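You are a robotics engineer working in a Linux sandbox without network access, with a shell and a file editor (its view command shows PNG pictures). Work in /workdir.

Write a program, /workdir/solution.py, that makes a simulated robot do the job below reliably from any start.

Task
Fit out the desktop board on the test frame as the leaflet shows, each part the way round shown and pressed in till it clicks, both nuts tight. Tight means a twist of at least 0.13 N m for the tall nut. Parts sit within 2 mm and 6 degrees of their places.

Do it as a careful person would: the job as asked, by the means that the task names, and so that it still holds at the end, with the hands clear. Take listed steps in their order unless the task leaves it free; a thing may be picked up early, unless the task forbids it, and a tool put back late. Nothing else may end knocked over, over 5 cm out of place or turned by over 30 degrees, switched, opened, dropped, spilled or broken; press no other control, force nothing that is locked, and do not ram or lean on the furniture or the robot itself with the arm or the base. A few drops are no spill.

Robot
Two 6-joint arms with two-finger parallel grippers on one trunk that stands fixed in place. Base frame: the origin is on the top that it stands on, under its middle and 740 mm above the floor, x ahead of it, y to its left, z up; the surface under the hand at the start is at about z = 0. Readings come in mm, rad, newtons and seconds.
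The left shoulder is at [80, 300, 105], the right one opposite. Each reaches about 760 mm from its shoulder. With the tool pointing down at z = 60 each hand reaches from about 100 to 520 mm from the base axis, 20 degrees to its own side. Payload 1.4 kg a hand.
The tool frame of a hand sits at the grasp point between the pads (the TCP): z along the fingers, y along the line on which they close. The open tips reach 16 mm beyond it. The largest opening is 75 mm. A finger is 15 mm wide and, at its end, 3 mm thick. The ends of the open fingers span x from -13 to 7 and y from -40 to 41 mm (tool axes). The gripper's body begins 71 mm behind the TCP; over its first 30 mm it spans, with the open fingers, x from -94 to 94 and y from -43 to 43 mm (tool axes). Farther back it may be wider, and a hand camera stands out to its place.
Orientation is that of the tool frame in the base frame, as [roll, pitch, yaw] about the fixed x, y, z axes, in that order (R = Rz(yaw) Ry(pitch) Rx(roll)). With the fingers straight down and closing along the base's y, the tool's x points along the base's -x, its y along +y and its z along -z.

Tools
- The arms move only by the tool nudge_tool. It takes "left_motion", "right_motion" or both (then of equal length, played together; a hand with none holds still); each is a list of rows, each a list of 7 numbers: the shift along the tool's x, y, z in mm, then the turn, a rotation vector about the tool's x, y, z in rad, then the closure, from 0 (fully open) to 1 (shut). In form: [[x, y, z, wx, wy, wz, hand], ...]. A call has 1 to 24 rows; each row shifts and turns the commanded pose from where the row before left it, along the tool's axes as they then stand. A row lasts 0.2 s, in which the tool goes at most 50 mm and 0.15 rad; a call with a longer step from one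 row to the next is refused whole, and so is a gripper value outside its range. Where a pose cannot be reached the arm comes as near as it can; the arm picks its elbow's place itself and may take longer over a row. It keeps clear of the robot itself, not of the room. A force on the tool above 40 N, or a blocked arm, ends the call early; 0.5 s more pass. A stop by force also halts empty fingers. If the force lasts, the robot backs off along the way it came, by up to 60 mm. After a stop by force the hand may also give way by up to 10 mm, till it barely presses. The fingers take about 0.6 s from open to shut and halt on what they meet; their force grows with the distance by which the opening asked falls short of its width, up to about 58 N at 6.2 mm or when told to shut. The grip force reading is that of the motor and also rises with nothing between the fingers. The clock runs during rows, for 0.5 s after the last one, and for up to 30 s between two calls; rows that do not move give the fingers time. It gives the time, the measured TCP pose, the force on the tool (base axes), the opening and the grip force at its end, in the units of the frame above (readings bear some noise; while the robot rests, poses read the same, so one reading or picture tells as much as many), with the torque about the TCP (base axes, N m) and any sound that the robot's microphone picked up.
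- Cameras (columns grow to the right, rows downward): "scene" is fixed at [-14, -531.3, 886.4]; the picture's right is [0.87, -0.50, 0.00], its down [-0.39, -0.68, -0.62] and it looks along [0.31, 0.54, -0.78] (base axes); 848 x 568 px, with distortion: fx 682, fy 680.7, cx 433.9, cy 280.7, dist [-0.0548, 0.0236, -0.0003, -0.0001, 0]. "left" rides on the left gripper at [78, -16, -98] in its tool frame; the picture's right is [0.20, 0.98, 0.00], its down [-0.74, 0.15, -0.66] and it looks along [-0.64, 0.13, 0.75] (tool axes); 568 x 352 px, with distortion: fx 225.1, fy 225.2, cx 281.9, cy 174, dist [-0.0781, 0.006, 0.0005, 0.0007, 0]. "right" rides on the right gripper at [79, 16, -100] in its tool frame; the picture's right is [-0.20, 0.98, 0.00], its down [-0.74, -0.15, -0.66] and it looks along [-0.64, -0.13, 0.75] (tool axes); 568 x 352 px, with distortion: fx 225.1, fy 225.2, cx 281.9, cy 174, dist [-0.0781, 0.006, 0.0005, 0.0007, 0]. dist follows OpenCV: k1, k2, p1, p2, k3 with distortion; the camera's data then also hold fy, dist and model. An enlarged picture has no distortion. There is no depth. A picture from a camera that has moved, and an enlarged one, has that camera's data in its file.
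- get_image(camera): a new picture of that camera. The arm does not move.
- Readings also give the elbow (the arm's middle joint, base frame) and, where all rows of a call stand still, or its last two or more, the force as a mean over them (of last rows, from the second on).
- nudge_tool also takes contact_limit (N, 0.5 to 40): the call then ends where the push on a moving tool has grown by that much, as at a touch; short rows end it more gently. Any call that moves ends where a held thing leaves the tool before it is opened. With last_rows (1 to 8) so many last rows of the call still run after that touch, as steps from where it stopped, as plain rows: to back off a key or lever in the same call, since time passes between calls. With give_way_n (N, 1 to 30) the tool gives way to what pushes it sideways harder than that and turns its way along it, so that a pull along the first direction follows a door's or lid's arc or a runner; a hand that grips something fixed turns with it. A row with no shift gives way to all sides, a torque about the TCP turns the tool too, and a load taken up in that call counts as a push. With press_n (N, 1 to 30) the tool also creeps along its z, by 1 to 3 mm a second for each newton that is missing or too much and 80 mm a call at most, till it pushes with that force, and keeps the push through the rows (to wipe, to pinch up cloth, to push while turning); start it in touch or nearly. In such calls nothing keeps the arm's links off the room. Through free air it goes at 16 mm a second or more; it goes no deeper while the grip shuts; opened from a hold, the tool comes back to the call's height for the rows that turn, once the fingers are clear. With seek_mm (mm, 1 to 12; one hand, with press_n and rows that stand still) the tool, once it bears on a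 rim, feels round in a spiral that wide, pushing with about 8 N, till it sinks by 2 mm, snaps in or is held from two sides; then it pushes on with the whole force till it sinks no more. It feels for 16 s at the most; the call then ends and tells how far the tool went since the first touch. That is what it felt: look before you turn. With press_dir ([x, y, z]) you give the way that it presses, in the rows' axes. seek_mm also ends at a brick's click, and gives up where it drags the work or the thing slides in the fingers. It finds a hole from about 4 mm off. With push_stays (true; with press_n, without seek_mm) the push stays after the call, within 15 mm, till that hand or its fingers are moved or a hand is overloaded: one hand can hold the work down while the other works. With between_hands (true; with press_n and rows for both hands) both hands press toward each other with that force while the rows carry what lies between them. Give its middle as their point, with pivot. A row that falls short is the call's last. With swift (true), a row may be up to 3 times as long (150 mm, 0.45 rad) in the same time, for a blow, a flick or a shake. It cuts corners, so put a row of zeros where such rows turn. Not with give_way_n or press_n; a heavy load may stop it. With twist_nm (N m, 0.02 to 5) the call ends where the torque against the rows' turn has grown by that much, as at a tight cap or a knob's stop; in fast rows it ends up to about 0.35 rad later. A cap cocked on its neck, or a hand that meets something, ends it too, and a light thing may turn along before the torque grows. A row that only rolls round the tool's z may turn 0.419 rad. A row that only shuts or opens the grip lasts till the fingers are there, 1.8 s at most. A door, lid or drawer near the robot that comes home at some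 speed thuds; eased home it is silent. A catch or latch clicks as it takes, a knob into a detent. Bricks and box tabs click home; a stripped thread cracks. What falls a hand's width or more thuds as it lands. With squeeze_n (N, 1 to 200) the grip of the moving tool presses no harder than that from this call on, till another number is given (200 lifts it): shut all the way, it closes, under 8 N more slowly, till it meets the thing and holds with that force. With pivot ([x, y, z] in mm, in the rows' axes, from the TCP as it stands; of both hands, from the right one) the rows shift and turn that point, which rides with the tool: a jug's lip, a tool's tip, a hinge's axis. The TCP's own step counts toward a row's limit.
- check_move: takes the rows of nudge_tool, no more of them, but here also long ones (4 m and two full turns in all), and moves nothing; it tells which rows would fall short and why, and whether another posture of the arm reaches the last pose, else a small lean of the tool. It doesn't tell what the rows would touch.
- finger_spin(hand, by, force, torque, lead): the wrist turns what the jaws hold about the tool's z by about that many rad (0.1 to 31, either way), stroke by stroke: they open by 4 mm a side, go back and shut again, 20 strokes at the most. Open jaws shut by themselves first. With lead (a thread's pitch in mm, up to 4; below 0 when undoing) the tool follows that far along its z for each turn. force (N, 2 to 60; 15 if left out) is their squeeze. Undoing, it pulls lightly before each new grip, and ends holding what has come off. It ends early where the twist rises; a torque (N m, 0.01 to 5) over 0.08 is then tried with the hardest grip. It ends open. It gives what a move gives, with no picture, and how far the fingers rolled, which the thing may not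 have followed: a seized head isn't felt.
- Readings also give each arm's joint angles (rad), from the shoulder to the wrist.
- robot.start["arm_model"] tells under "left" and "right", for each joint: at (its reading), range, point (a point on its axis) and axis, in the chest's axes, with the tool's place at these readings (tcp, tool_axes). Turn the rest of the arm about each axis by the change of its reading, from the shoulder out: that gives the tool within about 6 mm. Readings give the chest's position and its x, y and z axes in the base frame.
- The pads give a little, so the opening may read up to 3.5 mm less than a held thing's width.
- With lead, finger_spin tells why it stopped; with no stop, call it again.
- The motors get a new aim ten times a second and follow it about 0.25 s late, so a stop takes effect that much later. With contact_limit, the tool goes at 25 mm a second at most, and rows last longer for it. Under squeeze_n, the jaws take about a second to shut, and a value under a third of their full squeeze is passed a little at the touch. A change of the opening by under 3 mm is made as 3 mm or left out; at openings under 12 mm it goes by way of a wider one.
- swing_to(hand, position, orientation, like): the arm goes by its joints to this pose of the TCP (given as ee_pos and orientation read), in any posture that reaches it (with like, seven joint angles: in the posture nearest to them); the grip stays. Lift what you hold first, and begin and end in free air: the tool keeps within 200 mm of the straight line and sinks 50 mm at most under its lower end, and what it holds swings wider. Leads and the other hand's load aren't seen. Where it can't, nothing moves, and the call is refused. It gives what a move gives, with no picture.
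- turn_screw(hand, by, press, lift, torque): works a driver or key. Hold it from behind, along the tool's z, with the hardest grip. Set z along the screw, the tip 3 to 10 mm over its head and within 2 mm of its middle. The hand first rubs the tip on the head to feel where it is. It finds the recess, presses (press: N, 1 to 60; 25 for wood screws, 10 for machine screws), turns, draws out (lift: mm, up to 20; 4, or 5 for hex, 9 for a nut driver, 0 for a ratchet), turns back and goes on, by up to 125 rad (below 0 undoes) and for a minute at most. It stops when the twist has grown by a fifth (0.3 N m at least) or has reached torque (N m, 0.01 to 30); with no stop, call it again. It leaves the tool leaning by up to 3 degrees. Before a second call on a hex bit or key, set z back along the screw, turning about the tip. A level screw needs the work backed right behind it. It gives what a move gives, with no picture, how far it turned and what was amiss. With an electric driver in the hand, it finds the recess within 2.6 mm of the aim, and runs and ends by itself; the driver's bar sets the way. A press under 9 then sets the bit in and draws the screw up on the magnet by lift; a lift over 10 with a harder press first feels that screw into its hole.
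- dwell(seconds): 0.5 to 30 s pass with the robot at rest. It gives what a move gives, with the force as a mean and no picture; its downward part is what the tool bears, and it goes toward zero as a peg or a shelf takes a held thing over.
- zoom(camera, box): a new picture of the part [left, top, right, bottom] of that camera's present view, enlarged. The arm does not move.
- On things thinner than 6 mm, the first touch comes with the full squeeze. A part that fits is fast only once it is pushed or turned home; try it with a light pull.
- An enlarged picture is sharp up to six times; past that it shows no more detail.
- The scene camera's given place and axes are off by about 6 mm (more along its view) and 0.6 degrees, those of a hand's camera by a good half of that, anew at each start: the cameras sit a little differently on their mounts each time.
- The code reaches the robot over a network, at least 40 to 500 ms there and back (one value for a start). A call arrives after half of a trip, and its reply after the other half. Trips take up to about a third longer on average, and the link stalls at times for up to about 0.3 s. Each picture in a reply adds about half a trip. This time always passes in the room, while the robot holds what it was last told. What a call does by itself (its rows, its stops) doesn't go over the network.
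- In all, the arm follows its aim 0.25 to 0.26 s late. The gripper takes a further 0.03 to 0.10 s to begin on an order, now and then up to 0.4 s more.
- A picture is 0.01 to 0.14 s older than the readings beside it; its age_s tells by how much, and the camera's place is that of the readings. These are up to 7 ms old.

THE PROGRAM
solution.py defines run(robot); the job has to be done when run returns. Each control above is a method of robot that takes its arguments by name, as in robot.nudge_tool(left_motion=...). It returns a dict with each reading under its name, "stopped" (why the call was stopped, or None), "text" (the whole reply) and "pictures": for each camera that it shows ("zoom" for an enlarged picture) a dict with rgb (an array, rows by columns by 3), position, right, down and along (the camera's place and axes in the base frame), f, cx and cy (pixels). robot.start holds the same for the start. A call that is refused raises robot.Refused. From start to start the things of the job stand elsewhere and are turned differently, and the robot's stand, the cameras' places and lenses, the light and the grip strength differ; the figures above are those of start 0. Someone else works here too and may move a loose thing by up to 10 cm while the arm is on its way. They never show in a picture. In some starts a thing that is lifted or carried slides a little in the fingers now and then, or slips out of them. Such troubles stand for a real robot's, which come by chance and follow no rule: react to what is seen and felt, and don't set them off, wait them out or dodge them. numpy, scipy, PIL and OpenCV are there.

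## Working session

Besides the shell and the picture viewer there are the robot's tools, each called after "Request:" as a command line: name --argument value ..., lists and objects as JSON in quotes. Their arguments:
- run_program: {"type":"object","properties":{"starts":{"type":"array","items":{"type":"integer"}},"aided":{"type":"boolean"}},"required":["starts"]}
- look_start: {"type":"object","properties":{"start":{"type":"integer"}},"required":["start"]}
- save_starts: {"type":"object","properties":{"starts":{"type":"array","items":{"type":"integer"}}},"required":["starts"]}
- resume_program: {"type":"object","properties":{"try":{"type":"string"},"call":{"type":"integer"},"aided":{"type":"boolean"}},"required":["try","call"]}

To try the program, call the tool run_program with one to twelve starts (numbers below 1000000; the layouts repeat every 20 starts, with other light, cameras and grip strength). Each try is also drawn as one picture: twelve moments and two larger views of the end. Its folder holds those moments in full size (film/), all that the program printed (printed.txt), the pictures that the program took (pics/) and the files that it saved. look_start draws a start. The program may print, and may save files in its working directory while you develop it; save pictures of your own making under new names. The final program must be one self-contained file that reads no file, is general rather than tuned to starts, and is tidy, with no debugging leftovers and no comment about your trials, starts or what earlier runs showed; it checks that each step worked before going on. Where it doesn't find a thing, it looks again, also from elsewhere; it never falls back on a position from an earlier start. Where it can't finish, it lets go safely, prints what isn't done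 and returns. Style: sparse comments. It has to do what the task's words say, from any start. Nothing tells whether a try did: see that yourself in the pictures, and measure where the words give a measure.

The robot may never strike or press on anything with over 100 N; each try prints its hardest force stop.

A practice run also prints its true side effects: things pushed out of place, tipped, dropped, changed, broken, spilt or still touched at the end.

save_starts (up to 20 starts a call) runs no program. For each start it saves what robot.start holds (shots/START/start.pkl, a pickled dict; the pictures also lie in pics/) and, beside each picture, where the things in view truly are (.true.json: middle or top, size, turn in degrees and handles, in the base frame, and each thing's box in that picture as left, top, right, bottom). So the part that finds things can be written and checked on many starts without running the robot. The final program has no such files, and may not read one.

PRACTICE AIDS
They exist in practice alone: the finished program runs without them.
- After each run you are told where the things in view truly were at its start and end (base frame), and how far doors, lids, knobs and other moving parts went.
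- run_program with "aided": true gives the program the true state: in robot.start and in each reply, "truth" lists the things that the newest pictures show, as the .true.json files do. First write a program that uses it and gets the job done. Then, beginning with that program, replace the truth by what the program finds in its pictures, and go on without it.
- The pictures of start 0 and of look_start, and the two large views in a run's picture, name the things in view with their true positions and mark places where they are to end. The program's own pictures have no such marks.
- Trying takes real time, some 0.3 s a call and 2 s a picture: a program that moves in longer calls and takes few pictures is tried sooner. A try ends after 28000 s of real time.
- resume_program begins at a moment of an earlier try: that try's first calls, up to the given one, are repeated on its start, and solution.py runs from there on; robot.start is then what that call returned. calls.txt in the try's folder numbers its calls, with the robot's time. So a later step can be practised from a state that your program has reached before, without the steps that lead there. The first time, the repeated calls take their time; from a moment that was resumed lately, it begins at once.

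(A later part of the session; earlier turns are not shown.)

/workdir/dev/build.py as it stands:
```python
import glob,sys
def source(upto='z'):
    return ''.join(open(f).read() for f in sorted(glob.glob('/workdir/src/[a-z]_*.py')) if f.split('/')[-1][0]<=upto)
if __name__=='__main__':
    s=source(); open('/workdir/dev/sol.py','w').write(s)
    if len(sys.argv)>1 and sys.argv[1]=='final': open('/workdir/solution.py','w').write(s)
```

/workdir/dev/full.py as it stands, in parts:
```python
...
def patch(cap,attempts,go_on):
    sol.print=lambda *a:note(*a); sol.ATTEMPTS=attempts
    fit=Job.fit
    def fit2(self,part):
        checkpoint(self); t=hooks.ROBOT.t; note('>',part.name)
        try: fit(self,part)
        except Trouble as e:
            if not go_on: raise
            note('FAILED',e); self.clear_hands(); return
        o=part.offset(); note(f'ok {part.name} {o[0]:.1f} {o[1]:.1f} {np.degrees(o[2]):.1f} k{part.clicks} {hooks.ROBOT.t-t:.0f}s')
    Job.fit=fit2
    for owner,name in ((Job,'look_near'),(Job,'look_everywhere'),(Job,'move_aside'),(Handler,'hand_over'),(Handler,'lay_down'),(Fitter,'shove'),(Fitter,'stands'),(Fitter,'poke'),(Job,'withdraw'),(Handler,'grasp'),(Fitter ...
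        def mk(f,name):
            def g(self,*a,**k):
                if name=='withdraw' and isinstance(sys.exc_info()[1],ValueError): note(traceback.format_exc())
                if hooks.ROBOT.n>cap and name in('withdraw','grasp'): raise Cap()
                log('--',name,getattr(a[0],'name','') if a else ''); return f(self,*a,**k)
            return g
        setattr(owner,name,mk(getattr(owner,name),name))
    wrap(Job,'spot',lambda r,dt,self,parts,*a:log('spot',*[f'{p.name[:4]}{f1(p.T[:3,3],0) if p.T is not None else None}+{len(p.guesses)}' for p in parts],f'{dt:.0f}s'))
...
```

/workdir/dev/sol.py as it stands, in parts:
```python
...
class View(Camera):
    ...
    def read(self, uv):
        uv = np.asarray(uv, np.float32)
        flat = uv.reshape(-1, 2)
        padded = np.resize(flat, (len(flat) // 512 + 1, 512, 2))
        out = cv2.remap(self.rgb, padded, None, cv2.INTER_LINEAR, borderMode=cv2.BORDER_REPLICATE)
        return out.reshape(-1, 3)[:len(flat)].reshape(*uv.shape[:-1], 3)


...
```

```bash
cd /workdir; cat src/i_plan.py src/j_handle.py
```

```text
# ---------------------------------------------------------------- planning grips

STANDOFF, LIFT, HANDOVER = 28.0, 30.0, 1.6


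@lru_cache(maxsize=None)
def clears_part(arm, part, grip, slack):
    """Whether a hand that opens by slack touches the part with its pads only."""
    hand = hand_model(arm.side, round(grip.width + 1), slack=slack)
    return hand.distance(app(inv(grip.G), part.shape.cloud(2.5)), 1) > 0.1


@lru_cache(maxsize=None)
def middle_grips(arm, part):
    """A sample of the grips in which a hand may hold a part between two handovers, with their costs."""
    grips = (part.grips[k] for k in np.random.default_rng(2).permutation(len(part.grips)))
    return [(grip.cost, grip) for grip in itertools.islice((g for g in grips if clears_part(arm, part, g, 12.0)), 150)]


def hands_apart(arm, grip, other):
    """The room between two hands on one part."""
    M, rooms = inv(grip.G) @ other.G, []
    for side, a, b, T in (arm.side, grip, other, M), (-arm.side, other, grip, inv(M)):
        hand = hand_model(side, round(a.width), slack=12.0)
        rooms.append(hand.distance(app(T, hand_cloud(-side, b.width)), 8))
        if rooms[-1] < 1.5:
            break
    return min(rooms)


class Planner(Surveyor):
    """Chooses grips: one to pick a part up, one to fit it, and handovers between them."""

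    def access(self, arm, part, T, grip, scene, lenient=False):
        """The cost of a grip on a part at T, and how wide to open for it; if lenient, the fingers may brush things."""
        tool, best = T @ grip.G, (np.inf, None)
        lift, give, margin = (0.5 * LIFT, 1.6, 0.0) if lenient else (LIFT, 0.0, 0.04)
        q = arm.joints(np.array([tool, tool @ shift(0, 0, -STANDOFF), shift(0, 0, lift) @ tool]))
        cost = grip.cost + np.max(arm.strain(q, margin))
        if not np.isfinite(cost):
            return best
        posture = Posture(arm, q[0], grip.width)
        room, own = posture.from_scene(scene, 4) + give, posture.from_itself(25)
        for slack, extra in (6.0, 0.5), (10.0, 0.15), (16.0, 0):
            opening = min(grip.width + slack, OPEN)
            if room > 0 and clears_part(arm, part, grip.plain, slack):
                room = min(room, clearance(app(tool, hand_cloud(arm.side, opening)), scene, 4) + give)
                if room > 0:
                    best = min(best, (cost + extra + 0.9 / (room + 0.5) - 0.2, opening))
        if best[1] is None or own < -4 * give or posture.links_apart(Posture(arm.other, PARKED, OPEN)) < 0:
            return np.inf, None
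        unseen = self.hidden(tool @ shift(0, 0, -STANDOFF) @ arm.eye, part.outline(T), scene)
        return best[0] + 3 * unseen ** 3 + 1 - own / 25, best[1]

    def opening_for(self, arm, part, T, grip):
        openings = (self.access(arm, part, T, grip, self.scene(part), lenient)[1] for lenient in (False, True))
        return next(filter(None, openings), min(grip.width + 7, OPEN))

    def options(self, arm, part, T, grips, fitting, most, lenient=False):
        """Costs of the grips that an arm can have on a part at T, the cheapest first."""
        if not grips:
            return []
        scene, tools = self.scene(part), T @ np.array([grip.G for grip in grips])
        lean = np.arccos(np.clip(-tools[:, 2, 2], -1, 1))
        penalty = np.where(lean < part.lean + 0.1 * lenient, 4 * lean ** 2, np.inf) if fitting else lean ** 2
        rough, found = penalty + arm.strain(arm.joints(tools), 0) + [grip.cost for grip in grips], []
        for k in np.argsort(rough):
            if len(found) == most or rough[k] == np.inf:
                break
            cost = self.access(arm, part, T, grips[k], scene, lenient)[0]
            if cost < np.inf:
                found.append((cost + penalty[k], grips[k]))
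        return sorted(found, key=lambda option: option[0])

    def meeting(self, arm, part, grip, other):
        """The part's pose in which it can pass from the arm's grip to the other arm's, or None."""
        chance = np.random.default_rng(1)
        T = arm.base @ pose(Rotation.random(6000, chance).as_matrix(),
                            chance.uniform([140, -110, 130], [300, 110, 260], (6000, 3))) @ shift(-part.shape.centre)
        back = shift(0, 0, -STANDOFF - 10)
        q = [hand.joints(T @ g.G @ move) for move in (HERE, back) for hand, g in ((arm, grip), (arm.other, other))]
        cost = sum(hand.strain(j) for hand, j in zip((arm, arm.other) * 2, q)) / 2
        cost += 0.1 * sum(np.sum((j[:, 4:] - [PI / 2, 0]) ** 2, 1) for j in q[:2])
        cost = np.nan_to_num(cost + (T[:, 2, 3] - 100) / 400, nan=np.inf, posinf=np.inf)
        scene = self.scene(part)
        for k in np.argsort(cost)[:60]:
            if cost[k] < np.inf:
                a, b = Posture(arm, q[0][k], grip.width), Posture(arm.other, q[1][k], other.width + 16)
                if (min(a.cloud[:, 2].min(), b.cloud[:, 2].min()) > 45 and a.links_apart(b) > 5
                        and min(a.room(scene, 25), b.room(scene, 25)) >= 25):
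                    return T[k]
        return None

    def relay(self, part, hands, layers, bound):
        """The cheapest way through layers of (cost, grip), one for each hand in turn; handovers are tested lazily."""
        grips = [[grip for _, grip in layer] for layer in layers]
        costs = [np.array([cost for cost, _ in layer]) for layer in layers]
        axes = [np.array([grip.G[:3, 2] for grip in layer]) for layer in grips]
        steps, tested = [np.where(a @ b.T < 0.55, HANDOVER, np.inf) for a, b in zip(axes, axes[1:])], set()
        for _ in range(4000):
            totals = [costs[0]]
            for cost, matrix in zip(costs[1:], steps):
                totals.append(np.min(totals[-1][:, None] + matrix, 0) + cost)
            way = [totals[-1].argmin()]
            if totals[-1][way[0]] >= bound:
                break
            for total, matrix in zip(totals[-2::-1], steps[::-1]):
                way.insert(0, np.argmin(total + matrix[:, way[0]]))
            tests = [(stage, k, way[k], way[k + 1]) for stage in (0, 1) for k in range(len(steps))]
            stage, k, i, j = test = next((test for test in tests if test not in tested), (None,) * 4)
            if stage is None:
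                return totals[-1].min(), [(hand, layer[i]) for hand, layer, i in zip(hands, grips, way)]
            tested.add(test)
            if stage == 0:
                room = hands_apart(hands[k], grips[k][i], grips[k + 1][j])
                steps[k][i, j] += 2 / room - 0.25 if room >= 1.5 else np.inf
            elif self.meeting(hands[k], part, grips[k][i], grips[k + 1][j]) is None:
                steps[k][i, j] = np.inf
        return np.inf, None

    def plan(self, part, T=None):
        """The cheapest chain of (arm, grip) to the part's seat, from the pose T or else from its holder; or None."""
        ends, starts, plans = {}, {}, [(np.inf, None)]
        for arm in self.arms:
            fitting = [grip for grip in part.grips if grip.fits]
            found = self.options(arm, part, part.above(part.drop), fitting, True, 72 // part.turns)
            ends[arm] = [(cost, grip.moved(S @ grip.G)) for cost, grip in found for S in part.twins]
            if T is not None:
                starts[arm] = self.options(arm, part, T, part.grips, False, 100)
                costs = {grip: cost - grip.cost for cost, grip in ends[arm]}
                direct = [(cost + costs[grip], grip) for cost, grip in self.options(arm, part, T, list(costs), False, 40)]
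            else:
                starts[arm] = [(0.0, part.grip)] * (part.holder is arm)
                direct = [(0.5 * cost - 0.5, part.grip) for cost, _ in self.endings(part)] * (part.holder is arm)
            plans += [(cost, [(arm, grip)]) for cost, grip in direct]
        best = min(plans, key=lambda plan: plan[0])
        for count, arm in itertools.product((1, 2, 3), self.arms):
            hands = [arm, arm.other] * 2
            if starts[arm] and ends[hands[count]] and count * HANDOVER + 0.3 < best[0]:
                layers = [starts[arm], *(middle_grips(hand, part) for hand in hands[1:count]), ends[hands[count]]]
                best = min(best, self.relay(part, hands, layers, best[0] - 0.3), key=lambda plan: plan[0])
        self.cost = best[0]
        return best[1]

    def endings(self, part):
        """The ways to seat a part as it is held: their costs, and its grip as seen from the seat."""
        grips = [part.grip.moved(S @ part.grip.G) for S in part.twins if part.grip.fits]
        return self.options(part.holder, part, part.above(part.drop), grips, True, 24, True)

    def lodgings(self, arm, part, grip):
        """Poses in which a hand can lay a part on a free place of the mat: the handiest first, aslant if need be."""
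        rests = (np.array(part.rests)[:, None] @ part.twins[:, :3, :3]).reshape(-1, 3, 3)
        rests = rests[np.argsort(rests[:, 2] @ grip.G[:3, 2], kind="stable")[:4]]
        places, scene = plane((-130, -350), (111, 351), 20, MAT_Z).reshape(-1, 1, 3), self.scene(part)
        taken = self.loose(part) + [(HOLDERS, HERE), (part.shape, part.source)]
        others = cKDTree(np.vstack([app(T, shape.cloud(6)) for shape, T in taken])[:, :2])
        for slant in 0, 0.5, 1:
            R = np.array([rmat(slant * unit(np.cross(EZ, rest @ grip.G[:3, 2]))) @ rest for rest in rests])
            R = (rz(np.arange(12) * PI / 6)[:, None] @ R).reshape(-1, 3, 3)
            P = (part.outline(HERE) - part.shape.centre) @ np.swapaxes(R, 1, 2)
            T = pose(R, places - R @ part.shape.centre - P[..., 2].min(1)[:, None] * EZ).reshape(-1, 4, 4)
            room = others.query((places[:, None] + P)[..., :2], distance_upper_bound=25)[0].min(-1).ravel()
            tools = T @ grip.G
            cost = (arm.strain(arm.joints(tools)) + 2 * tools[:, 2, 2] - np.minimum(room, 25) / 10
                    + np.hypot(T[:, 0, 3] + 20, abs(T[:, 1, 3]) - 230) / 150)
            cost = np.where((room > 7 + 8 * slant) & (abs(T[:, 1, 3]) > 140) & np.isfinite(cost), cost, np.inf)
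            yield from (T[k] for k in np.argsort(cost)[:150]
                        if cost[k] < np.inf and self.access(arm, part, T[k], grip, scene, True)[1])


# ---------------------------------------------------------------- handling parts

SURE, DOUBTFUL = 0.68, 0.57


def widen(spread, move, turn):
    return np.linalg.cholesky(spread @ spread.T + np.diag(np.repeat([move, turn], 3) ** 2))


def settled(part, T):
    """A lying part's pose, moved to where it touches the bench if it nearly does."""
    room = clearance(app(T, part.shape.cloud(2.5)), [(FIXTURES, HERE), (TABLE, HERE)], 5)
    return shift(0, 0, -room) @ T if abs(room) < 4 and ground(*T[:2, 3]) < 0 else T


def slides(part):
    """Poses that a held part may have after sliding between the pads."""
    pads = part.holder.tool @ shift(0, 0, 10)
    return [pads @ pose(ry(turn), move) @ inv(pads) @ part.now
            for turn in (0, 0.2, -0.2, 0.5, -0.5) for move in (0 * EZ, 6 * EZ, -5 * EZ, 6 * EX, -6 * EX)][1:]


class Handler(Planner):
    """Picks parts up, passes them between the hands and lays them down, by sight."""

    def around(self, part):
        return [(TABLE, HERE)] + self.loose(part)

    def nearer_arm(self, p):
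        return self.left if app(inv(self.left.base), p)[1] > 0 else self.right

    def aim(self, arm, part, points, cost, later=None):
        """Takes the arm's camera to where it sees the points well."""
        near = max(140.0, 1.3 * norm(np.ptp(points, axis=0)))
        self.visit(arm, points, near + np.array([0, 50, 110, 190]), cost, [part], later)

    def inspect(self, part):
        """Fits a part that is not held to two close pictures from different sides."""
        arm = self.nearer_arm(part.T[:3, 3])
        self.park(arm.other)
        views, points, first = [], part.outline(), np.zeros(3)
        for _ in range(2):
            self.aim(arm, part, points, lambda ways, q: 6 * (ways[:, 2] - 0.8) ** 2 + 3 * (ways @ first - 0.45) ** 2)
            views.append(self.shoot(arm, points, 18))
            first = unit(views[-1].C[:3, 3] - points.mean(0))
        fits = [try_pose(part.shape, part.T @ pose(rz(roll)), views, self.around(part), blur, 0.3)
                for roll in part.rolls for blur in (2.5, 5)]
        if max(fit.trust for fit in fits) < SURE:
            fits += [try_pose(part.shape, shift(move) @ turned(part.T, rz(turn), points.mean(0)), views, self.around(part),
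                              2.5, 0.3) for move in (6 * EX, -6 * EX, 6 * EY, -6 * EY) for turn in (0.25, -0.25)]
        return max(fits, key=lambda fit: fit.trust)

    def sight(self, part, arms, points, spares, blur, anchor=True):
        """Fits a part and the cameras to new pictures, and corrects the arms' places by that."""
        holder, views = part.holder, []
        for arm in arms:
            views += [self.shoot(arm, P, spare, arm) for P, spare in zip(points, spares)]
        for view in views:
            view.doubt = np.diag(np.repeat([0.4 + 0.6 * blur, 0.002 + 0.003 * blur], 3))

        def fit_from(T, spread, blur):
            return Fit(part.shape, T, spread, views, self.around(part), blur, anchor, holder, 0.2)

        if part.planted and not holder:
            T, spread = part.snug()
            fits = [fit_from(T, spread, blur), fit_from(part.seat, spread, blur)]
            loose = fit_from(part.T, spread_of(T, 1, 2.5, 0.05, 0.05), blur)
            fits += [loose] * int(loose.edges > max(fit.edges for fit in fits) + 0.1)
        else:
            fits = [fit_from(part.now @ pose(rz(roll)), part.spread, blur) for roll in (part.rolls if holder else [0])]
        fit = max(fits, key=lambda fit: fit.edges + 0.03 * (fit is fits[0]))
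        if holder and fit.edges < 0.6:
            other = max((fit_from(T, widen(part.spread, 2, 0.06), 2.5) for T in slides(part)), key=lambda f: f.edges)
            fit = other if other.edges > fit.edges + 0.06 else fit
        fit.good = fit.edges > 0.45 and fit.colours > 0.25
        if fit.good:
            for arm, move in {view.arm: C @ inv(view.rough) for view, C in zip(views, fit.cameras)}.items():
                arm.fix = rigid(move @ arm.fix)
            part.T, part.spread = rigid(fit.T), widen(fit.spread, 0.1, 0.003)
            if holder:
                part.in_hand = inv(holder.tool) @ part.T
                part.grip = part.grip.moved(inv(part.in_hand))
        return fit

    def close_on(self, arm, part, grip):
        """Takes an open hand from its standoff to the grip, by sight, and shuts it; on a wide part gently at first."""
        for back in 12, 0:
            blind = not part.holder and self.hidden(arm.tool @ arm.eye, part.outline(), self.loose(part)) > 0.7
            if not (blind or self.sight(part, [arm] + [part.holder] * bool(part.holder), [part.outline()], [10],
                                        2.5 if back else 1, part.holder is None).good):
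                raise Trouble(f"the {part.name} is not where it was")
            self.line(arm, part.T @ grip.G @ shift(0, 0, -back), 4 if back else 2)
        for squeeze in (9, 200) if grip.width > 16 else (200,):
            if self.jaws(arm, 0, squeeze_n=squeeze)["stopped"] or arm.opening > grip.width + 3.5:
                raise Trouble(f"the fingers do not shut on the {part.name}")
        if arm.opening < grip.empty:
            raise Trouble(f"the {part.name} is not between the fingers")

    def take_up(self, arm, part, grip):
        if part.holder:
            part.holder.load = None
        pads = inv(arm.tool) @ part.T @ grip.G
        pads = turned(pads, swing(pads[:3, 1], EY), app(pads, 8 * EZ))
        pads[1, 3] = 0
        arm.load, part.holder, part.in_hand, part.grip = part, arm, pads @ inv(grip.G), grip
        part.spread = widen(part.spread, 1.0, 0.04)

    def check_hold(self, part):
        """Measures how a part sits in the hand, with the other hand's camera too if need be."""
        arm = part.holder
        if self.sight(part, [arm], [part.outline()], [10], 2, False).good:
            return
        own = unit((arm.tool @ arm.eye)[:3, 3] - part.now[:3, 3])
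        self.aim(arm.other, part, part.outline(), lambda ways, q: 3 * (ways @ own) ** 2)
        if not self.sight(part, self.arms, [part.outline()], [25], 3, False).good:
            if arm.opening > 1:
                self.lay_down(part)
            else:
                self.release(arm)
            part.lost = True
            raise Trouble(f"the {part.name} is not seen in the hand")

    def grasp(self, part, arm, grip):
        self.park(arm.other)
        self.jaws(arm, self.opening_for(arm, part, part.T, grip))
        self.travel(arm, arm.joints(part.T @ grip.G @ shift(0, 0, -STANDOFF)))
        self.close_on(arm, part, grip)
        self.take_up(arm, part, grip)

    def pick(self, part, arm, grip):
        part.source = part.T
        self.grasp(part, arm, grip)
        self.line(arm, shift(0, 0, LIFT) @ arm.tool, 6)
        self.check_hold(part)

    def hand_over(self, part, grip):
        giver, taker = part.holder, part.holder.other
        T = self.meeting(giver, part, part.grip, grip)
        if T is None:
            raise Trouble(f"the hands find no place to pass the {part.name}")
        self.park(taker)
        self.travel(giver, giver.joints(T @ part.grip.G))
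        part.T = part.now
        self.jaws(taker, min(grip.width + 12, OPEN))
        self.travel(taker, taker.joints(part.T @ grip.G @ shift(0, 0, -STANDOFF - 10)))
        self.close_on(taker, part, grip)
        self.take_up(taker, part, grip)
        self.jaws(giver, min(giver.opening + 14, OPEN))
        self.line(giver, giver.tool @ shift(0, 0, -STANDOFF - 10), 10)
        self.check_hold(part)

    def let_go(self, part):
        arm = part.holder
        opening = self.opening_for(arm, part, shift(0, 0, 1) @ part.now, part.grip)
        self.release(arm)
        self.jaws(arm, opening)
        self.line(arm, arm.tool @ shift(0, 0, -STANDOFF), 8)

    def lay_down(self, part):
        """Puts a held part on the mat, if possible where a way to its seat starts."""
        arm, places = part.holder, list(itertools.islice(self.lodgings(part.holder, part, part.grip), 5))
        if not places:
            raise Trouble(f"there is no place to lay the {part.name}")
        T = next((T for T in places if self.plan(part, T)), places[0])
        self.park(arm.other)
        self.travel(arm, arm.joints(shift(0, 0, LIFT) @ T @ part.grip.G))
        self.line(arm, shift(0, 0, 1.5) @ T @ part.grip.G, 3)
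        self.let_go(part)
```

```bash
cd /workdir; cat src/c_parts.py src/h_survey.py; cat dev/br.py
```

```text
# ---------------------------------------------------------------- parts
# A part's frame has the axes that it has when fitted, and sits at the middle of its foot.

UP, DOWN, FACES, ENDS = np.eye(3), rx(PI), [rx(PI / 2), rx(-PI / 2)], [ry(PI / 2), ry(-PI / 2)]
LEVEL = rz(np.arange(12) * PI / 12)[..., 0]


class Grip:
    """A way to hold a part: the tool's pose G in its frame, the width between the pads, and the opening of a miss."""

    def __init__(self, G, width, cost, fits, empty, plain=None):
        self.G, self.width, self.cost, self.fits, self.empty, self.plain = G, width, cost, fits, empty, plain or self

    def moved(self, G):
        return Grip(G, self.width, self.cost, self.fits, self.empty, self.plain)


def pinches(point, axes, width, reaches=(8, 4.5), cost=0.0, fits=False, least=None):
    """Grips from all round a closing axis, whose fingertips reach so far beyond the point."""
    grips = []
    for y, k, reach, flip in itertools.product(np.reshape(axes, (-1, 3)), range(24), reaches, (1, -1)):
        z = rmat(y * k * PI / 12) @ (EY if y[2] else -EZ)
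        G = pose(np.c_[np.cross(flip * y, z), flip * y, z], point) @ shift(1, 0, reach - TIP)
        grips.append(Grip(G, width, cost + 0.08 * (reaches[0] - reach), fits, 0.7 * (least or width) - 2))
    return grips


class Part:
    """A thing to fit, at one of its seats; its foot meets the socket entry mm above the seat.

    It looks alike when turned about z by one of its turns. Rests are the ways it may lie, tumbles further ways after
    a fall, and holders where it may stand.
    It is pushed in with up to first_push N as it is carried, and then in its holds or, without any, on its top.
    """
    name, solids, grips, seats, rests, tumbles, holders, holds = "", [], [], [], [UP], [], [], []
    turns, entry, lean, drop, rolls, shiny, snaps, first_push = 1, 0.0, 0.7, 0.0, [0], False, True, 36

    def __init__(self):
        self.shape, self.twins = Shape(self.solids, self.shiny), pose(rz(np.arange(self.turns) * 2 * PI / self.turns))
        self.T = self.spread = self.seat = self.holder = self.in_hand = self.grip = None
        self.sole = self.shape.V[self.shape.V[:, 2] < 0.1] * (self.turns < 8)
        self.guesses, self.clicks, self.pushes, self.source = [], 0, 0, None
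        self.lost = self.planted = self.done = False

    def above(self, height):
        return self.seat @ shift(0, 0, height)

    @property
    def now(self):
        return self.T if self.holder is None else self.holder.tool @ self.in_hand

    def offset(self):
        """How far the foot is beside its seat and above it, and how much the part leans."""
        T = max((inv(self.seat) @ self.T @ twin for twin in self.twins), key=lambda T: T[0, 0])
        miss = app(T, self.sole) - self.sole
        return np.hypot(miss[:, 0], miss[:, 1]).max(), miss[:, 2].max(), angle(T[:3, 2], EZ)

    def snug(self):
        """The pose that the part has at its height if it is in its socket, and its spread: its foot cannot move aside."""
        pivot = np.eye(6)
        pivot[:3, 3:] = np.cross(np.eye(3), -self.shape.centre)
        return self.above((self.T - self.seat)[2, 3]), pivot * [0.25, 0.25, 2.5, 0.015, 0.015, 0.004]

    def entered(self):
        aside, above, lean = self.offset()
        return aside < 1.7 and above < self.entry - 0.7 and lean < 0.14

    def outline(self, T=None):
        return app(self.now if T is None else T, self.shape.cloud(self.shape.radius / 2))


class Processor(Part):
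    name, seats, holders, entry, tumbles = "processor", [(CPU_X, CPU_Y, 4)], [(-95, 175, -13.5)], 2.6, [DOWN]
    solids = (prism([(-18.75, -18.75), (18.75, -18.75), (18.75, 18.75), (-12.75, 18.75), (-18.75, 12.75)], 0, 1.4, GREEN)
              + prism([(-12.75, 18.75), (-18.75, 12.75), (-18.75, 7.75), (-7.75, 18.75)], 1.4, 1.45, ORANGE)
              + prism(rounded(1, -1, 28.1, 28.1, 3), 1.4, 3.95, STEEL, round_=True))
    grips, drop, snaps, first_push = [], 2.0, False, 0
    for reach, cost in (1.6, 0), (0.7, 0.6), (0.2, 1.6):
        grips += pinches((0, 0, 0.6), [EX, EY], 37.5, (reach,), cost, True, 28)


class Cooler(Part):
    name, seats, turns, entry, snaps, first_push = "cooler", [(CPU_X, CPU_Y, 8.2)], 2, 11, False, 14
    tumbles = [DOWN, ry(PI / 2), rx(1.0)]
    solids = box(0, 0, 54, 54, 0, 30, STEEL, top=GREY) + box(0, 0, 16, 94, 0.15, 3.05, STEEL)
    for y in -40, 40:
        solids += rod(0, y, 5.1, 3.05, 3.1, DARK, 12)
    for u, v in CORNERS:
        solids += box(22.6 * u, 26.2 * v, 8.6, 1.5, 30, 34, DARK) + box(26.2 * u, 22.6 * v, 1.5, 8.6, 30, 34, DARK)
    grips = pinches((0, 0, 23), EX, 54, (7,), fits=True) + pinches((0, 0, 23), EY, 54, (7,), 0.3, True)


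class Nut(Part):
    name, seats, turns, entry, lean, shiny = "nut", [(CPU_X, y, 11.2) for y in STUD_Y], 24, 8.7, 0.2, True
    rests, holders, first_push = [ry(1.5), ry(1.25), ry(1.8), UP, DOWN], [(-95, y, MAT_Z) for y in (250, 305)], 0
    solids = rod(0, 0, 11, 0, 32, STEEL) + rod(0, 0, 17.8, 32, 43.9, STEEL) + rod(0, 0, 4.7, -0.05, 43.95, DARK, 12)
    grips = pinches((0, 0, 38), LEVEL, 17.8, (7, 4.5), fits=True)
    for z in 22, 13, 5:
        grips += pinches((0, 0, z), LEVEL, 11, (8, 4.5, 3), (22 - z) / 30)


class Fan(Part):
    name, seats, turns, entry, first_push, tumbles = "fan", [(CPU_X, CPU_Y, 38.2)], 4, 3.8, 22, [DOWN, rx(PI / 2)]
    solids = (prism(rounded(0, 0, 50, 50, 3), 0, 15, BLACK, top=(.2, .2, .2), round_=True)
              + rod(0, 0, 46.8, 15, 15.03, BLACK, 28) + rod(0, 0, 19.1, 15, 15.06, RED))
    grips = pinches((0, 0, 9.5), [EX, EY], 50, (5.5, 3), fits=True)


class Memory(Part):
    name, seats, entry, first_push = "memory stick", [(-46, -24, 1.5), (-71, -24, 1.5)], 15.6, 14
    rests, tumbles, holders = ENDS, [DOWN], [(x, 250, MAT_Z) for x in (15, -35)]
    holds = [pinches((0, y, 24), EX, 6.6, (7,)) for y in (-53, 53)]
    solids = (box(0, 0, 1.3, 133, 0, 31, GREEN) + box(0, 0, 6.6, 126, 7.3, 32, RED)
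              + box(0, 37, 5.5, 38.2, 32, 32.05, WHITE) + box(0, 37, 6.7, 38.2, 13.2, 27.1, WHITE))
    grips = pinches((0, 0, 24), EX, 6.6, (8, 5), fits=True) + pinches((0, 0, 16), EZ, 32, (4,), 1.0)
    for y in -35, 35:
        grips += pinches((0, y, 24), EX, 6.6, (8,), 0.4) + pinches((0, y, 16), EZ, 32, (4, 2.5), 1.2)


class Power(Part):
    name, seats, rests, holders, entry = "power module", [(30, -90, 2)], [UP] + FACES, [(60, -315, MAT_Z)], 9
    solids = (prism([(-25.5, -4.2), (25.5, -4.2), (25.5, 4.2), (-21.8, 4.2), (-25.5, 0.5)], 0, 9.25, WHITE)
              + box(0, 0, 52, 11.2, 9.25, 15, WHITE) + block(-23, 23, -5.35, -1.2, 15, 37.9, BLACK)
              + prism(rounded(0, 2.6, 40.4, 5.3, 2.2), 15, 35.9, ORANGE, round_=True))
    grips = (pinches((0, 0, 28), EY, 10.6, (8,), fits=True) + pinches((0, -3, 28), EX, 46, (6, 2.5), 0.5, True)
             + pinches((0, 0, 9), EX, 52, (7, 4, 2.5), 0.2))
    for x in -15, 15:
        grips += pinches((x, 0, 9), EY, 11, (6,), 0.4) + pinches((x, -2.5, 19), EZ, 38, (6, 2.5), 0.8)
    holds = [[grip for grip in grips if grip.fits]]


class Boot(Part):
    name, seats, rests, holders, turns, entry = "boot stick", [(68, -38, 3)], ENDS[:1], [(-70, -315, MAT_Z)], 2, 9.5
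    tumbles, waist, cap = FACES[:1], rounded(0, 0, 9, 18, 2.9), rounded(0, 0, 6.6, 15.6, 1.7)
    solids = (box(0, 0, 4.55, 12, 0, 9.9, STEEL) + taper(cap, waist, 9.9, 11.1, YELLOW)
              + taper(waist, waist, 11.1, 46.75, YELLOW) + taper(waist, cap, 46.75, 48, YELLOW))
    grips = (pinches((0, 0, 39), EX, 9, (8,), fits=True) + pinches((0, 0, 39), EY, 18, (8, 3.5), 0.3, True)
             + pinches((0, 0, 18), EX, 9, cost=0.3) + pinches((0, 0, 18), EY, 18, (8, 3.5), 0.3))
    holds = [[grip for grip in grips if grip.fits]]


class Beeper(Part):
    name, seats, holders, turns, entry = "beeper", [(68, 25, 2)], [(-70, -245, MAT_Z)], 2, 7
    rests = [ry(lean) @ rz(roll) for lean in (1.35, 1.57, 1.9) for roll in (0, 0.8, 1.6, 2.4)] + [UP, DOWN]
    rolls = np.arange(4) * PI / 4
    solids = box(0, 0, 4, 9.9, 0, 11.6, BLACK) + rod(0, 0, 12, 11.6, 22.5, BLACK) + rod(0, 0, 2.5, 22.5, 22.55, WHITE, 12)
    grips = (pinches((0, 0, 17.5), LEVEL, 12, (4.5,), fits=True) + pinches((0, 0, 17.5), LEVEL, 12, (3,), 0.2)
             + pinches((0, 0, 4.3), LEVEL, 10.8, (4, 2.5), 0.2, least=4))


class Graphics(Part):
    name, seats, rests, holders, entry = "graphics card", [(8, 66, 2.5)], FACES, [(20, -180, MAT_Z)], 7.1
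    solids = (block(-42, 28.6, -0.8, 0.8, 0, 5.4, GOLD) + block(31.4, 42, -0.8, 0.8, 0, 5.4, GOLD)
              + box(0, 0, 84, 1.6, 5.4, 7.8, GREEN) + block(-72.2, 68, -0.8, 0.8, 7.8, 60, GREEN)
              + block(-44.4, 27.7, -10.7, -0.8, 14, 56.7, BLACK) + block(56, 68, -9.2, -0.8, 19.7, 45.8, BLUE)
              + block(68, 69.3, -15.3, 1.2, 7.9, 67.7, STEEL))
    grips = pinches((0, -4.95, 49), EY, 11.5, (8,), fits=True) + pinches((-8, -4.95, 21), EY, 11.5, (8,), 0.3)
    for x in -28, -8, 15:
        grips += pinches((x, 0, 30), EZ, 60, (6, 3), 0.6) + pinches((x, -7, 35.3), EZ, 42.7, (4.5,), 0.3)
    for x in -58, 42:
        grips += pinches((x, 0, 50), EY, 1.6, (8,), 1.0)
    grips += pinches((-57, 0, 33.9), EZ, 52.2, (6, 3), 1.8)
    holds = [pinches((x, -4.95, 49), EY, 11.5, (8,)) for x in (-28, 20)]


class Tester(Part):
    name, seats, rests, holders, entry = "test card", [(38, 92, 2.7)], FACES, [(60, -250, MAT_Z)], 7.2
    solids = (block(-12, 2.75, -0.8, 0.8, 0, 5.2, GOLD) + block(5.3, 12, -0.8, 0.8, 0, 5.2, GOLD)
              + box(0, 0, 24, 1.6, 5.2, 7.75, RED) + slab(rounded(-2, 31.6, 56, 47.7, 2), -0.8, 0.8, RED, round_=True)
              + block(-16, 12, -7.1, -0.8, 33.7, 52.5, BLACK) + block(-12, 8, -2, -0.8, 12.3, 28.2, BLACK))
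    grips = (pinches((0, -3.15, 45), EY, 7.9, (8,), fits=True) + pinches((-2, -0.6, 20), EY, 2.8, (7,), 0.4)
             + pinches((-4, 0, 27.7), EZ, 55.5, (5, 2.5), 1.0))
    for z in 18, 32:
        grips += pinches((-2, 0, z), EX, 56, (5, 2.5), 0.6)
    holds = [[grip for grip in grips if grip.fits]]


KINDS = Processor, Cooler, Nut, Nut, Fan, Memory, Memory, Power, Boot, Beeper, Graphics, Tester


# ---------------------------------------------------------------- calibration and survey

# Targets on an arm's own side: x, y, distance, the way to the camera, and the wrist's roll.
BOARD_LOOKS = ((0, 10, 250, (-0.3, 0.3, 1), -1.3), (0, 0, 220, (-0.9, 0.2, 1), -0.2), (0, 10, 230, (0, 0.9, 1), 1.3))
AREA_LOOKS = ((-140, 80, 270, (0, 0, 1), 0.8), (30, 220, 260, (0, 0, 1), 0.8), (20, 390, 260, (0, 0, 1), 0.8),
              (-130, 410, 250, (0, 0.2, 1), 1.2), (-130, 240, 250, (0.1, 0, 1), -1.2), (-20, 300, 280, (0, 0, 1), -1.2))


class Surveyor(Rig):
    """Learns the arms' errors from pictures of the fingers and the board."""

    def look_down(self, arm, x, y, distance, way, roll):
        way, target = unit(np.array(way) * [1, -arm.side, 1]), np.array([[x, -arm.side * y, 10]])
        self.visit(arm, target, [distance, distance - 45],
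                   lambda ways, q: 8 * (1 - ways @ way) + 0.5 * abs(q[:, 5] - roll))
        return target

    def fit_mount(self, arm):
        """Finds the camera's true place on the hand from the fingers' outlines."""
        spread, views, found = np.array([4, 4, 7, 0.006, 0.006, 0.006]), [], []
        for opening in 30, OPEN:
            self.jaws(arm, opening)
            views.append(self.snap(arm, [154, 110, 414, 271]))
        behind = (TABLE, pose(rx(PI), (0, 0, 200)))
        for depth in -1.3, 0, 1.3:
            x = np.array([0, 0, depth, 0, 0, 0])
            for blur in stages(4, 0.2):
                for view in views:
                    view.C = arm.stated_mount @ step(spread * x)
                edges = [Edges(view, [(view.own[0][0], HERE), behind], 4) for view in views]
                edges = [e.search(2.5 * blur * e.scale) for e in edges]
                x = solve(edges, lambda x: [inv(arm.stated_mount @ step(spread * x))] * len(edges), x, [blur] * 4)[0]
            mount = arm.stated_mount @ step(spread * x)
            found.append((share([e.match(inv(mount)) for e in edges]), depth, mount))
        quality, _, mount = max(found)
        if quality > 0.6:
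            arm.mount = mount
        return quality > 0.6

    def register(self, arm, view):
        """Fits a view to the fixtures and lets the arm learn from it."""
        start, doubt, found = view.C, arm.doubt(), []
        edges = Edges(view, [(FIXTURES, HERE)] + self.loose() + view.hidden_by())
        slid = edges.slide(22 * edges.scale)[::-1] * [1, -1] / view.f
        for turn in (0, 0), slid, (0.04, 0), (-0.04, 0), (0, 0.04), (0, -0.04):
            blur = float(np.sqrt(np.trace(doubt[:3, :3]) + 250 ** 2 * np.trace(doubt[3:, 3:])))
            view.C = start @ pose(rmat([*turn, 0]))
            found.append((*fit_camera(view, 3 * np.linalg.cholesky(doubt), min(0.7 * blur, 8), self.loose()), view.C))
            if found[-1][0] > 0.66:
                break
            doubt = doubt + np.diag(np.repeat([3, 0.01], 3) ** 2)
        quality, covariance, C = max(found, key=lambda f: f[0])
        if quality > 0.56:
            arm.learn(C, covariance)
        view.C = view.rough = C if quality > 0.56 else start
        return quality > 0.56

    def meet_board(self, arm):
        """The first sight of the board, and of the arm's own fingers."""
        for way in (-0.25, 0.1, 1), (-0.2, 0.4, 1), (-0.6, 0.3, 1), (-0.3, -0.1, 1), (0, 0.7, 1):
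            self.look_down(arm, 0, 0, 380, way, 0)
            view = self.snap(arm)
            green = view.rgb[greenness(view.rgb) > 0.1]
            if len(green) > 2000:
                arm.gain *= np.float32(np.array(MAT) / np.median(green, 0))
            if arm.mount is arm.stated_mount and not self.fit_mount(arm):
                continue
            view = self.snap(arm)
            mat = find_mat(view)
            arm.rough_base = inv(mat) @ arm.rough_base
            view.C = arm.tool @ arm.eye
            if norm(mat[:3, 3]) < 45 and self.register(arm, view):
                return
        raise Trouble("the board is not to be seen")

    def survey(self, arm, looks):
        views = []
        for look in looks:
            with suppress(Trouble):
                views.append(self.shoot(arm, self.look_down(arm, *look), 125))
                self.register(arm, views[-1])
        return views

    def calibrate(self):
        views = []
        self.park(self.right)
        for arm in self.arms:
            self.meet_board(arm)
            if not arm.other.sightings:
                arm.other.rough_base = arm.base
            views += self.survey(arm, BOARD_LOOKS + AREA_LOOKS)
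            self.park(arm)
        return views
import sys,glob,re
for d in sorted(glob.glob(f'/workdir/runs/{sys.argv[1]}*'),key=lambda d:int(d.split('start')[1].split('_')[0])):
    out=[]
    for l in open(d+'/brief.txt'):
        l=l.strip()
        m=re.match(r'\[(\d+)\] > (.*)',l)
        if m: n0=int(m[1]); name=m[2]; continue
        m=re.match(r'\[(\d+)\] ok .* ([\d.-]+) ([\d.-]+) ([\d.-]+) k(\d+) (\d+)s',l)
        if m: out.append(f'{name[:3]}{int(m[1])-n0}'+(f'({m[2]} {m[3]} {m[4]})' if float(m[2])>1.3 or abs(float(m[3]))>1.2 else '')+('' if int(m[5])==(0 if name in('processor','cooler','nut') else 1) else f'k{m[5]}')); continue
        l=re.sub(r'\] [a-z ]+: (the )?','] ',l); out.append('\n  '+l[:130]+' |' )
    print('==',d.split('/')[-1],' '.join(out))
```

```bash
cd /workdir; python3 - <<'E'
import re
s=open('dev/full.py').read()
s=s.replace("(Job,'look_near'),","(Job,'look_near'),(Job,'look_under'),")
open('dev/full.py','w').write(s)
E
python3 dev/build.py; python3 dev/lint.py; cp dev/sol.py dev/sol_025.py; cat dev/dbg.py | head -40; ls runs | tail -5; df -h /workdir | tail -1; du -sh runs; free -m
```

```text
unused: ['anchored']
long lines: [] lines 2377
import sys,time; sys.path.insert(0,'/workdir/dev')
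import sol
from sol import *
from proxy import *
from mont import mont
np.set_printoptions(precision=2,suppress=True,linewidth=170)
def draw(view,scene,scale=1,which=None,text=None):
    im=cv2.resize(np.ascontiguousarray((np.clip(view.rgb[...,::-1],0,1)*255).astype(np.uint8)),None,fx=scale,fy=scale,interpolation=cv2.INTER_CUBIC)
    for k in (range(len(scene)) if which is None else which):
        e=Edges(view,[scene[k]]+scene[:k]+scene[k+1:],spacing=4/scale,most=4000)
        for u in e.uv: cv2.circle(im,tuple(np.round(((u+.5)*scale-.5)).astype(int)),0,(255,0,255) if k%2==0 else (0,255,255),-1)
    if text: cv2.putText(im,text,(3,im.shape[0]-6),0,.5,(0,0,0),3); cv2.putText(im,text,(3,im.shape[0]-6),0,.5,(0,255,255),1)
    return im
def tw(T): v=twist(T); return np.r_[v[:3],np.degrees(v[3:])]
def wrap(owner,name,after):
    f=getattr(owner,name)
    def g(*a,**k):
        t=time.process_time(); r=f(*a,**k); after(r,time.process_time()-t,*a,**k); return r
    setattr(owner,name,g)
def plot(panels,W=1300,H=170,out='/tmp/a.png'):
    """panels: list of list of (x,y,line)"""
    ims=[]; cols=[(200,60,0),(0,100,240),(0,160,0),(160,0,160)]
    for P in panels:
        im=np.full((H,W,3),255,np.uint8); X=np.concatenate([p[0] for p in P]); Y=np.concatenate([p[1] for p in P])
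        for (x,y,line),c in zip(P,cols):
            uv=np.int32(np.c_[50+(np.array(x)-X.min())/np.ptp(X)*(W-60),H-8-(np.array(y)-Y.min())/max(np.ptp(Y),1e-9)*(H-16)])
            if line: cv2.polylines(im,[uv],False,c,1,cv2.LINE_AA)
            for u in uv: cv2.circle(im,tuple(map(int,u)),2,c,-1)
        for v,y in((Y.max(),14),(Y.min(),H-4)): cv2.putText(im,f'{v:.2f}',(0,y),0,.4,(0,0,0))
        im[-1]=0; ims.append(im)
    cv2.imwrite(out,np.vstack(ims))
024_start5
024_start6
024_start7
024_start8
024_start9
/dev/vda        252G   11G   72G  13% /
8.4G	runs
               total        used        free      shared  buff/cache   available
Mem:            3984         406        3422          13         417        3577
Swap:              0           0           0
```

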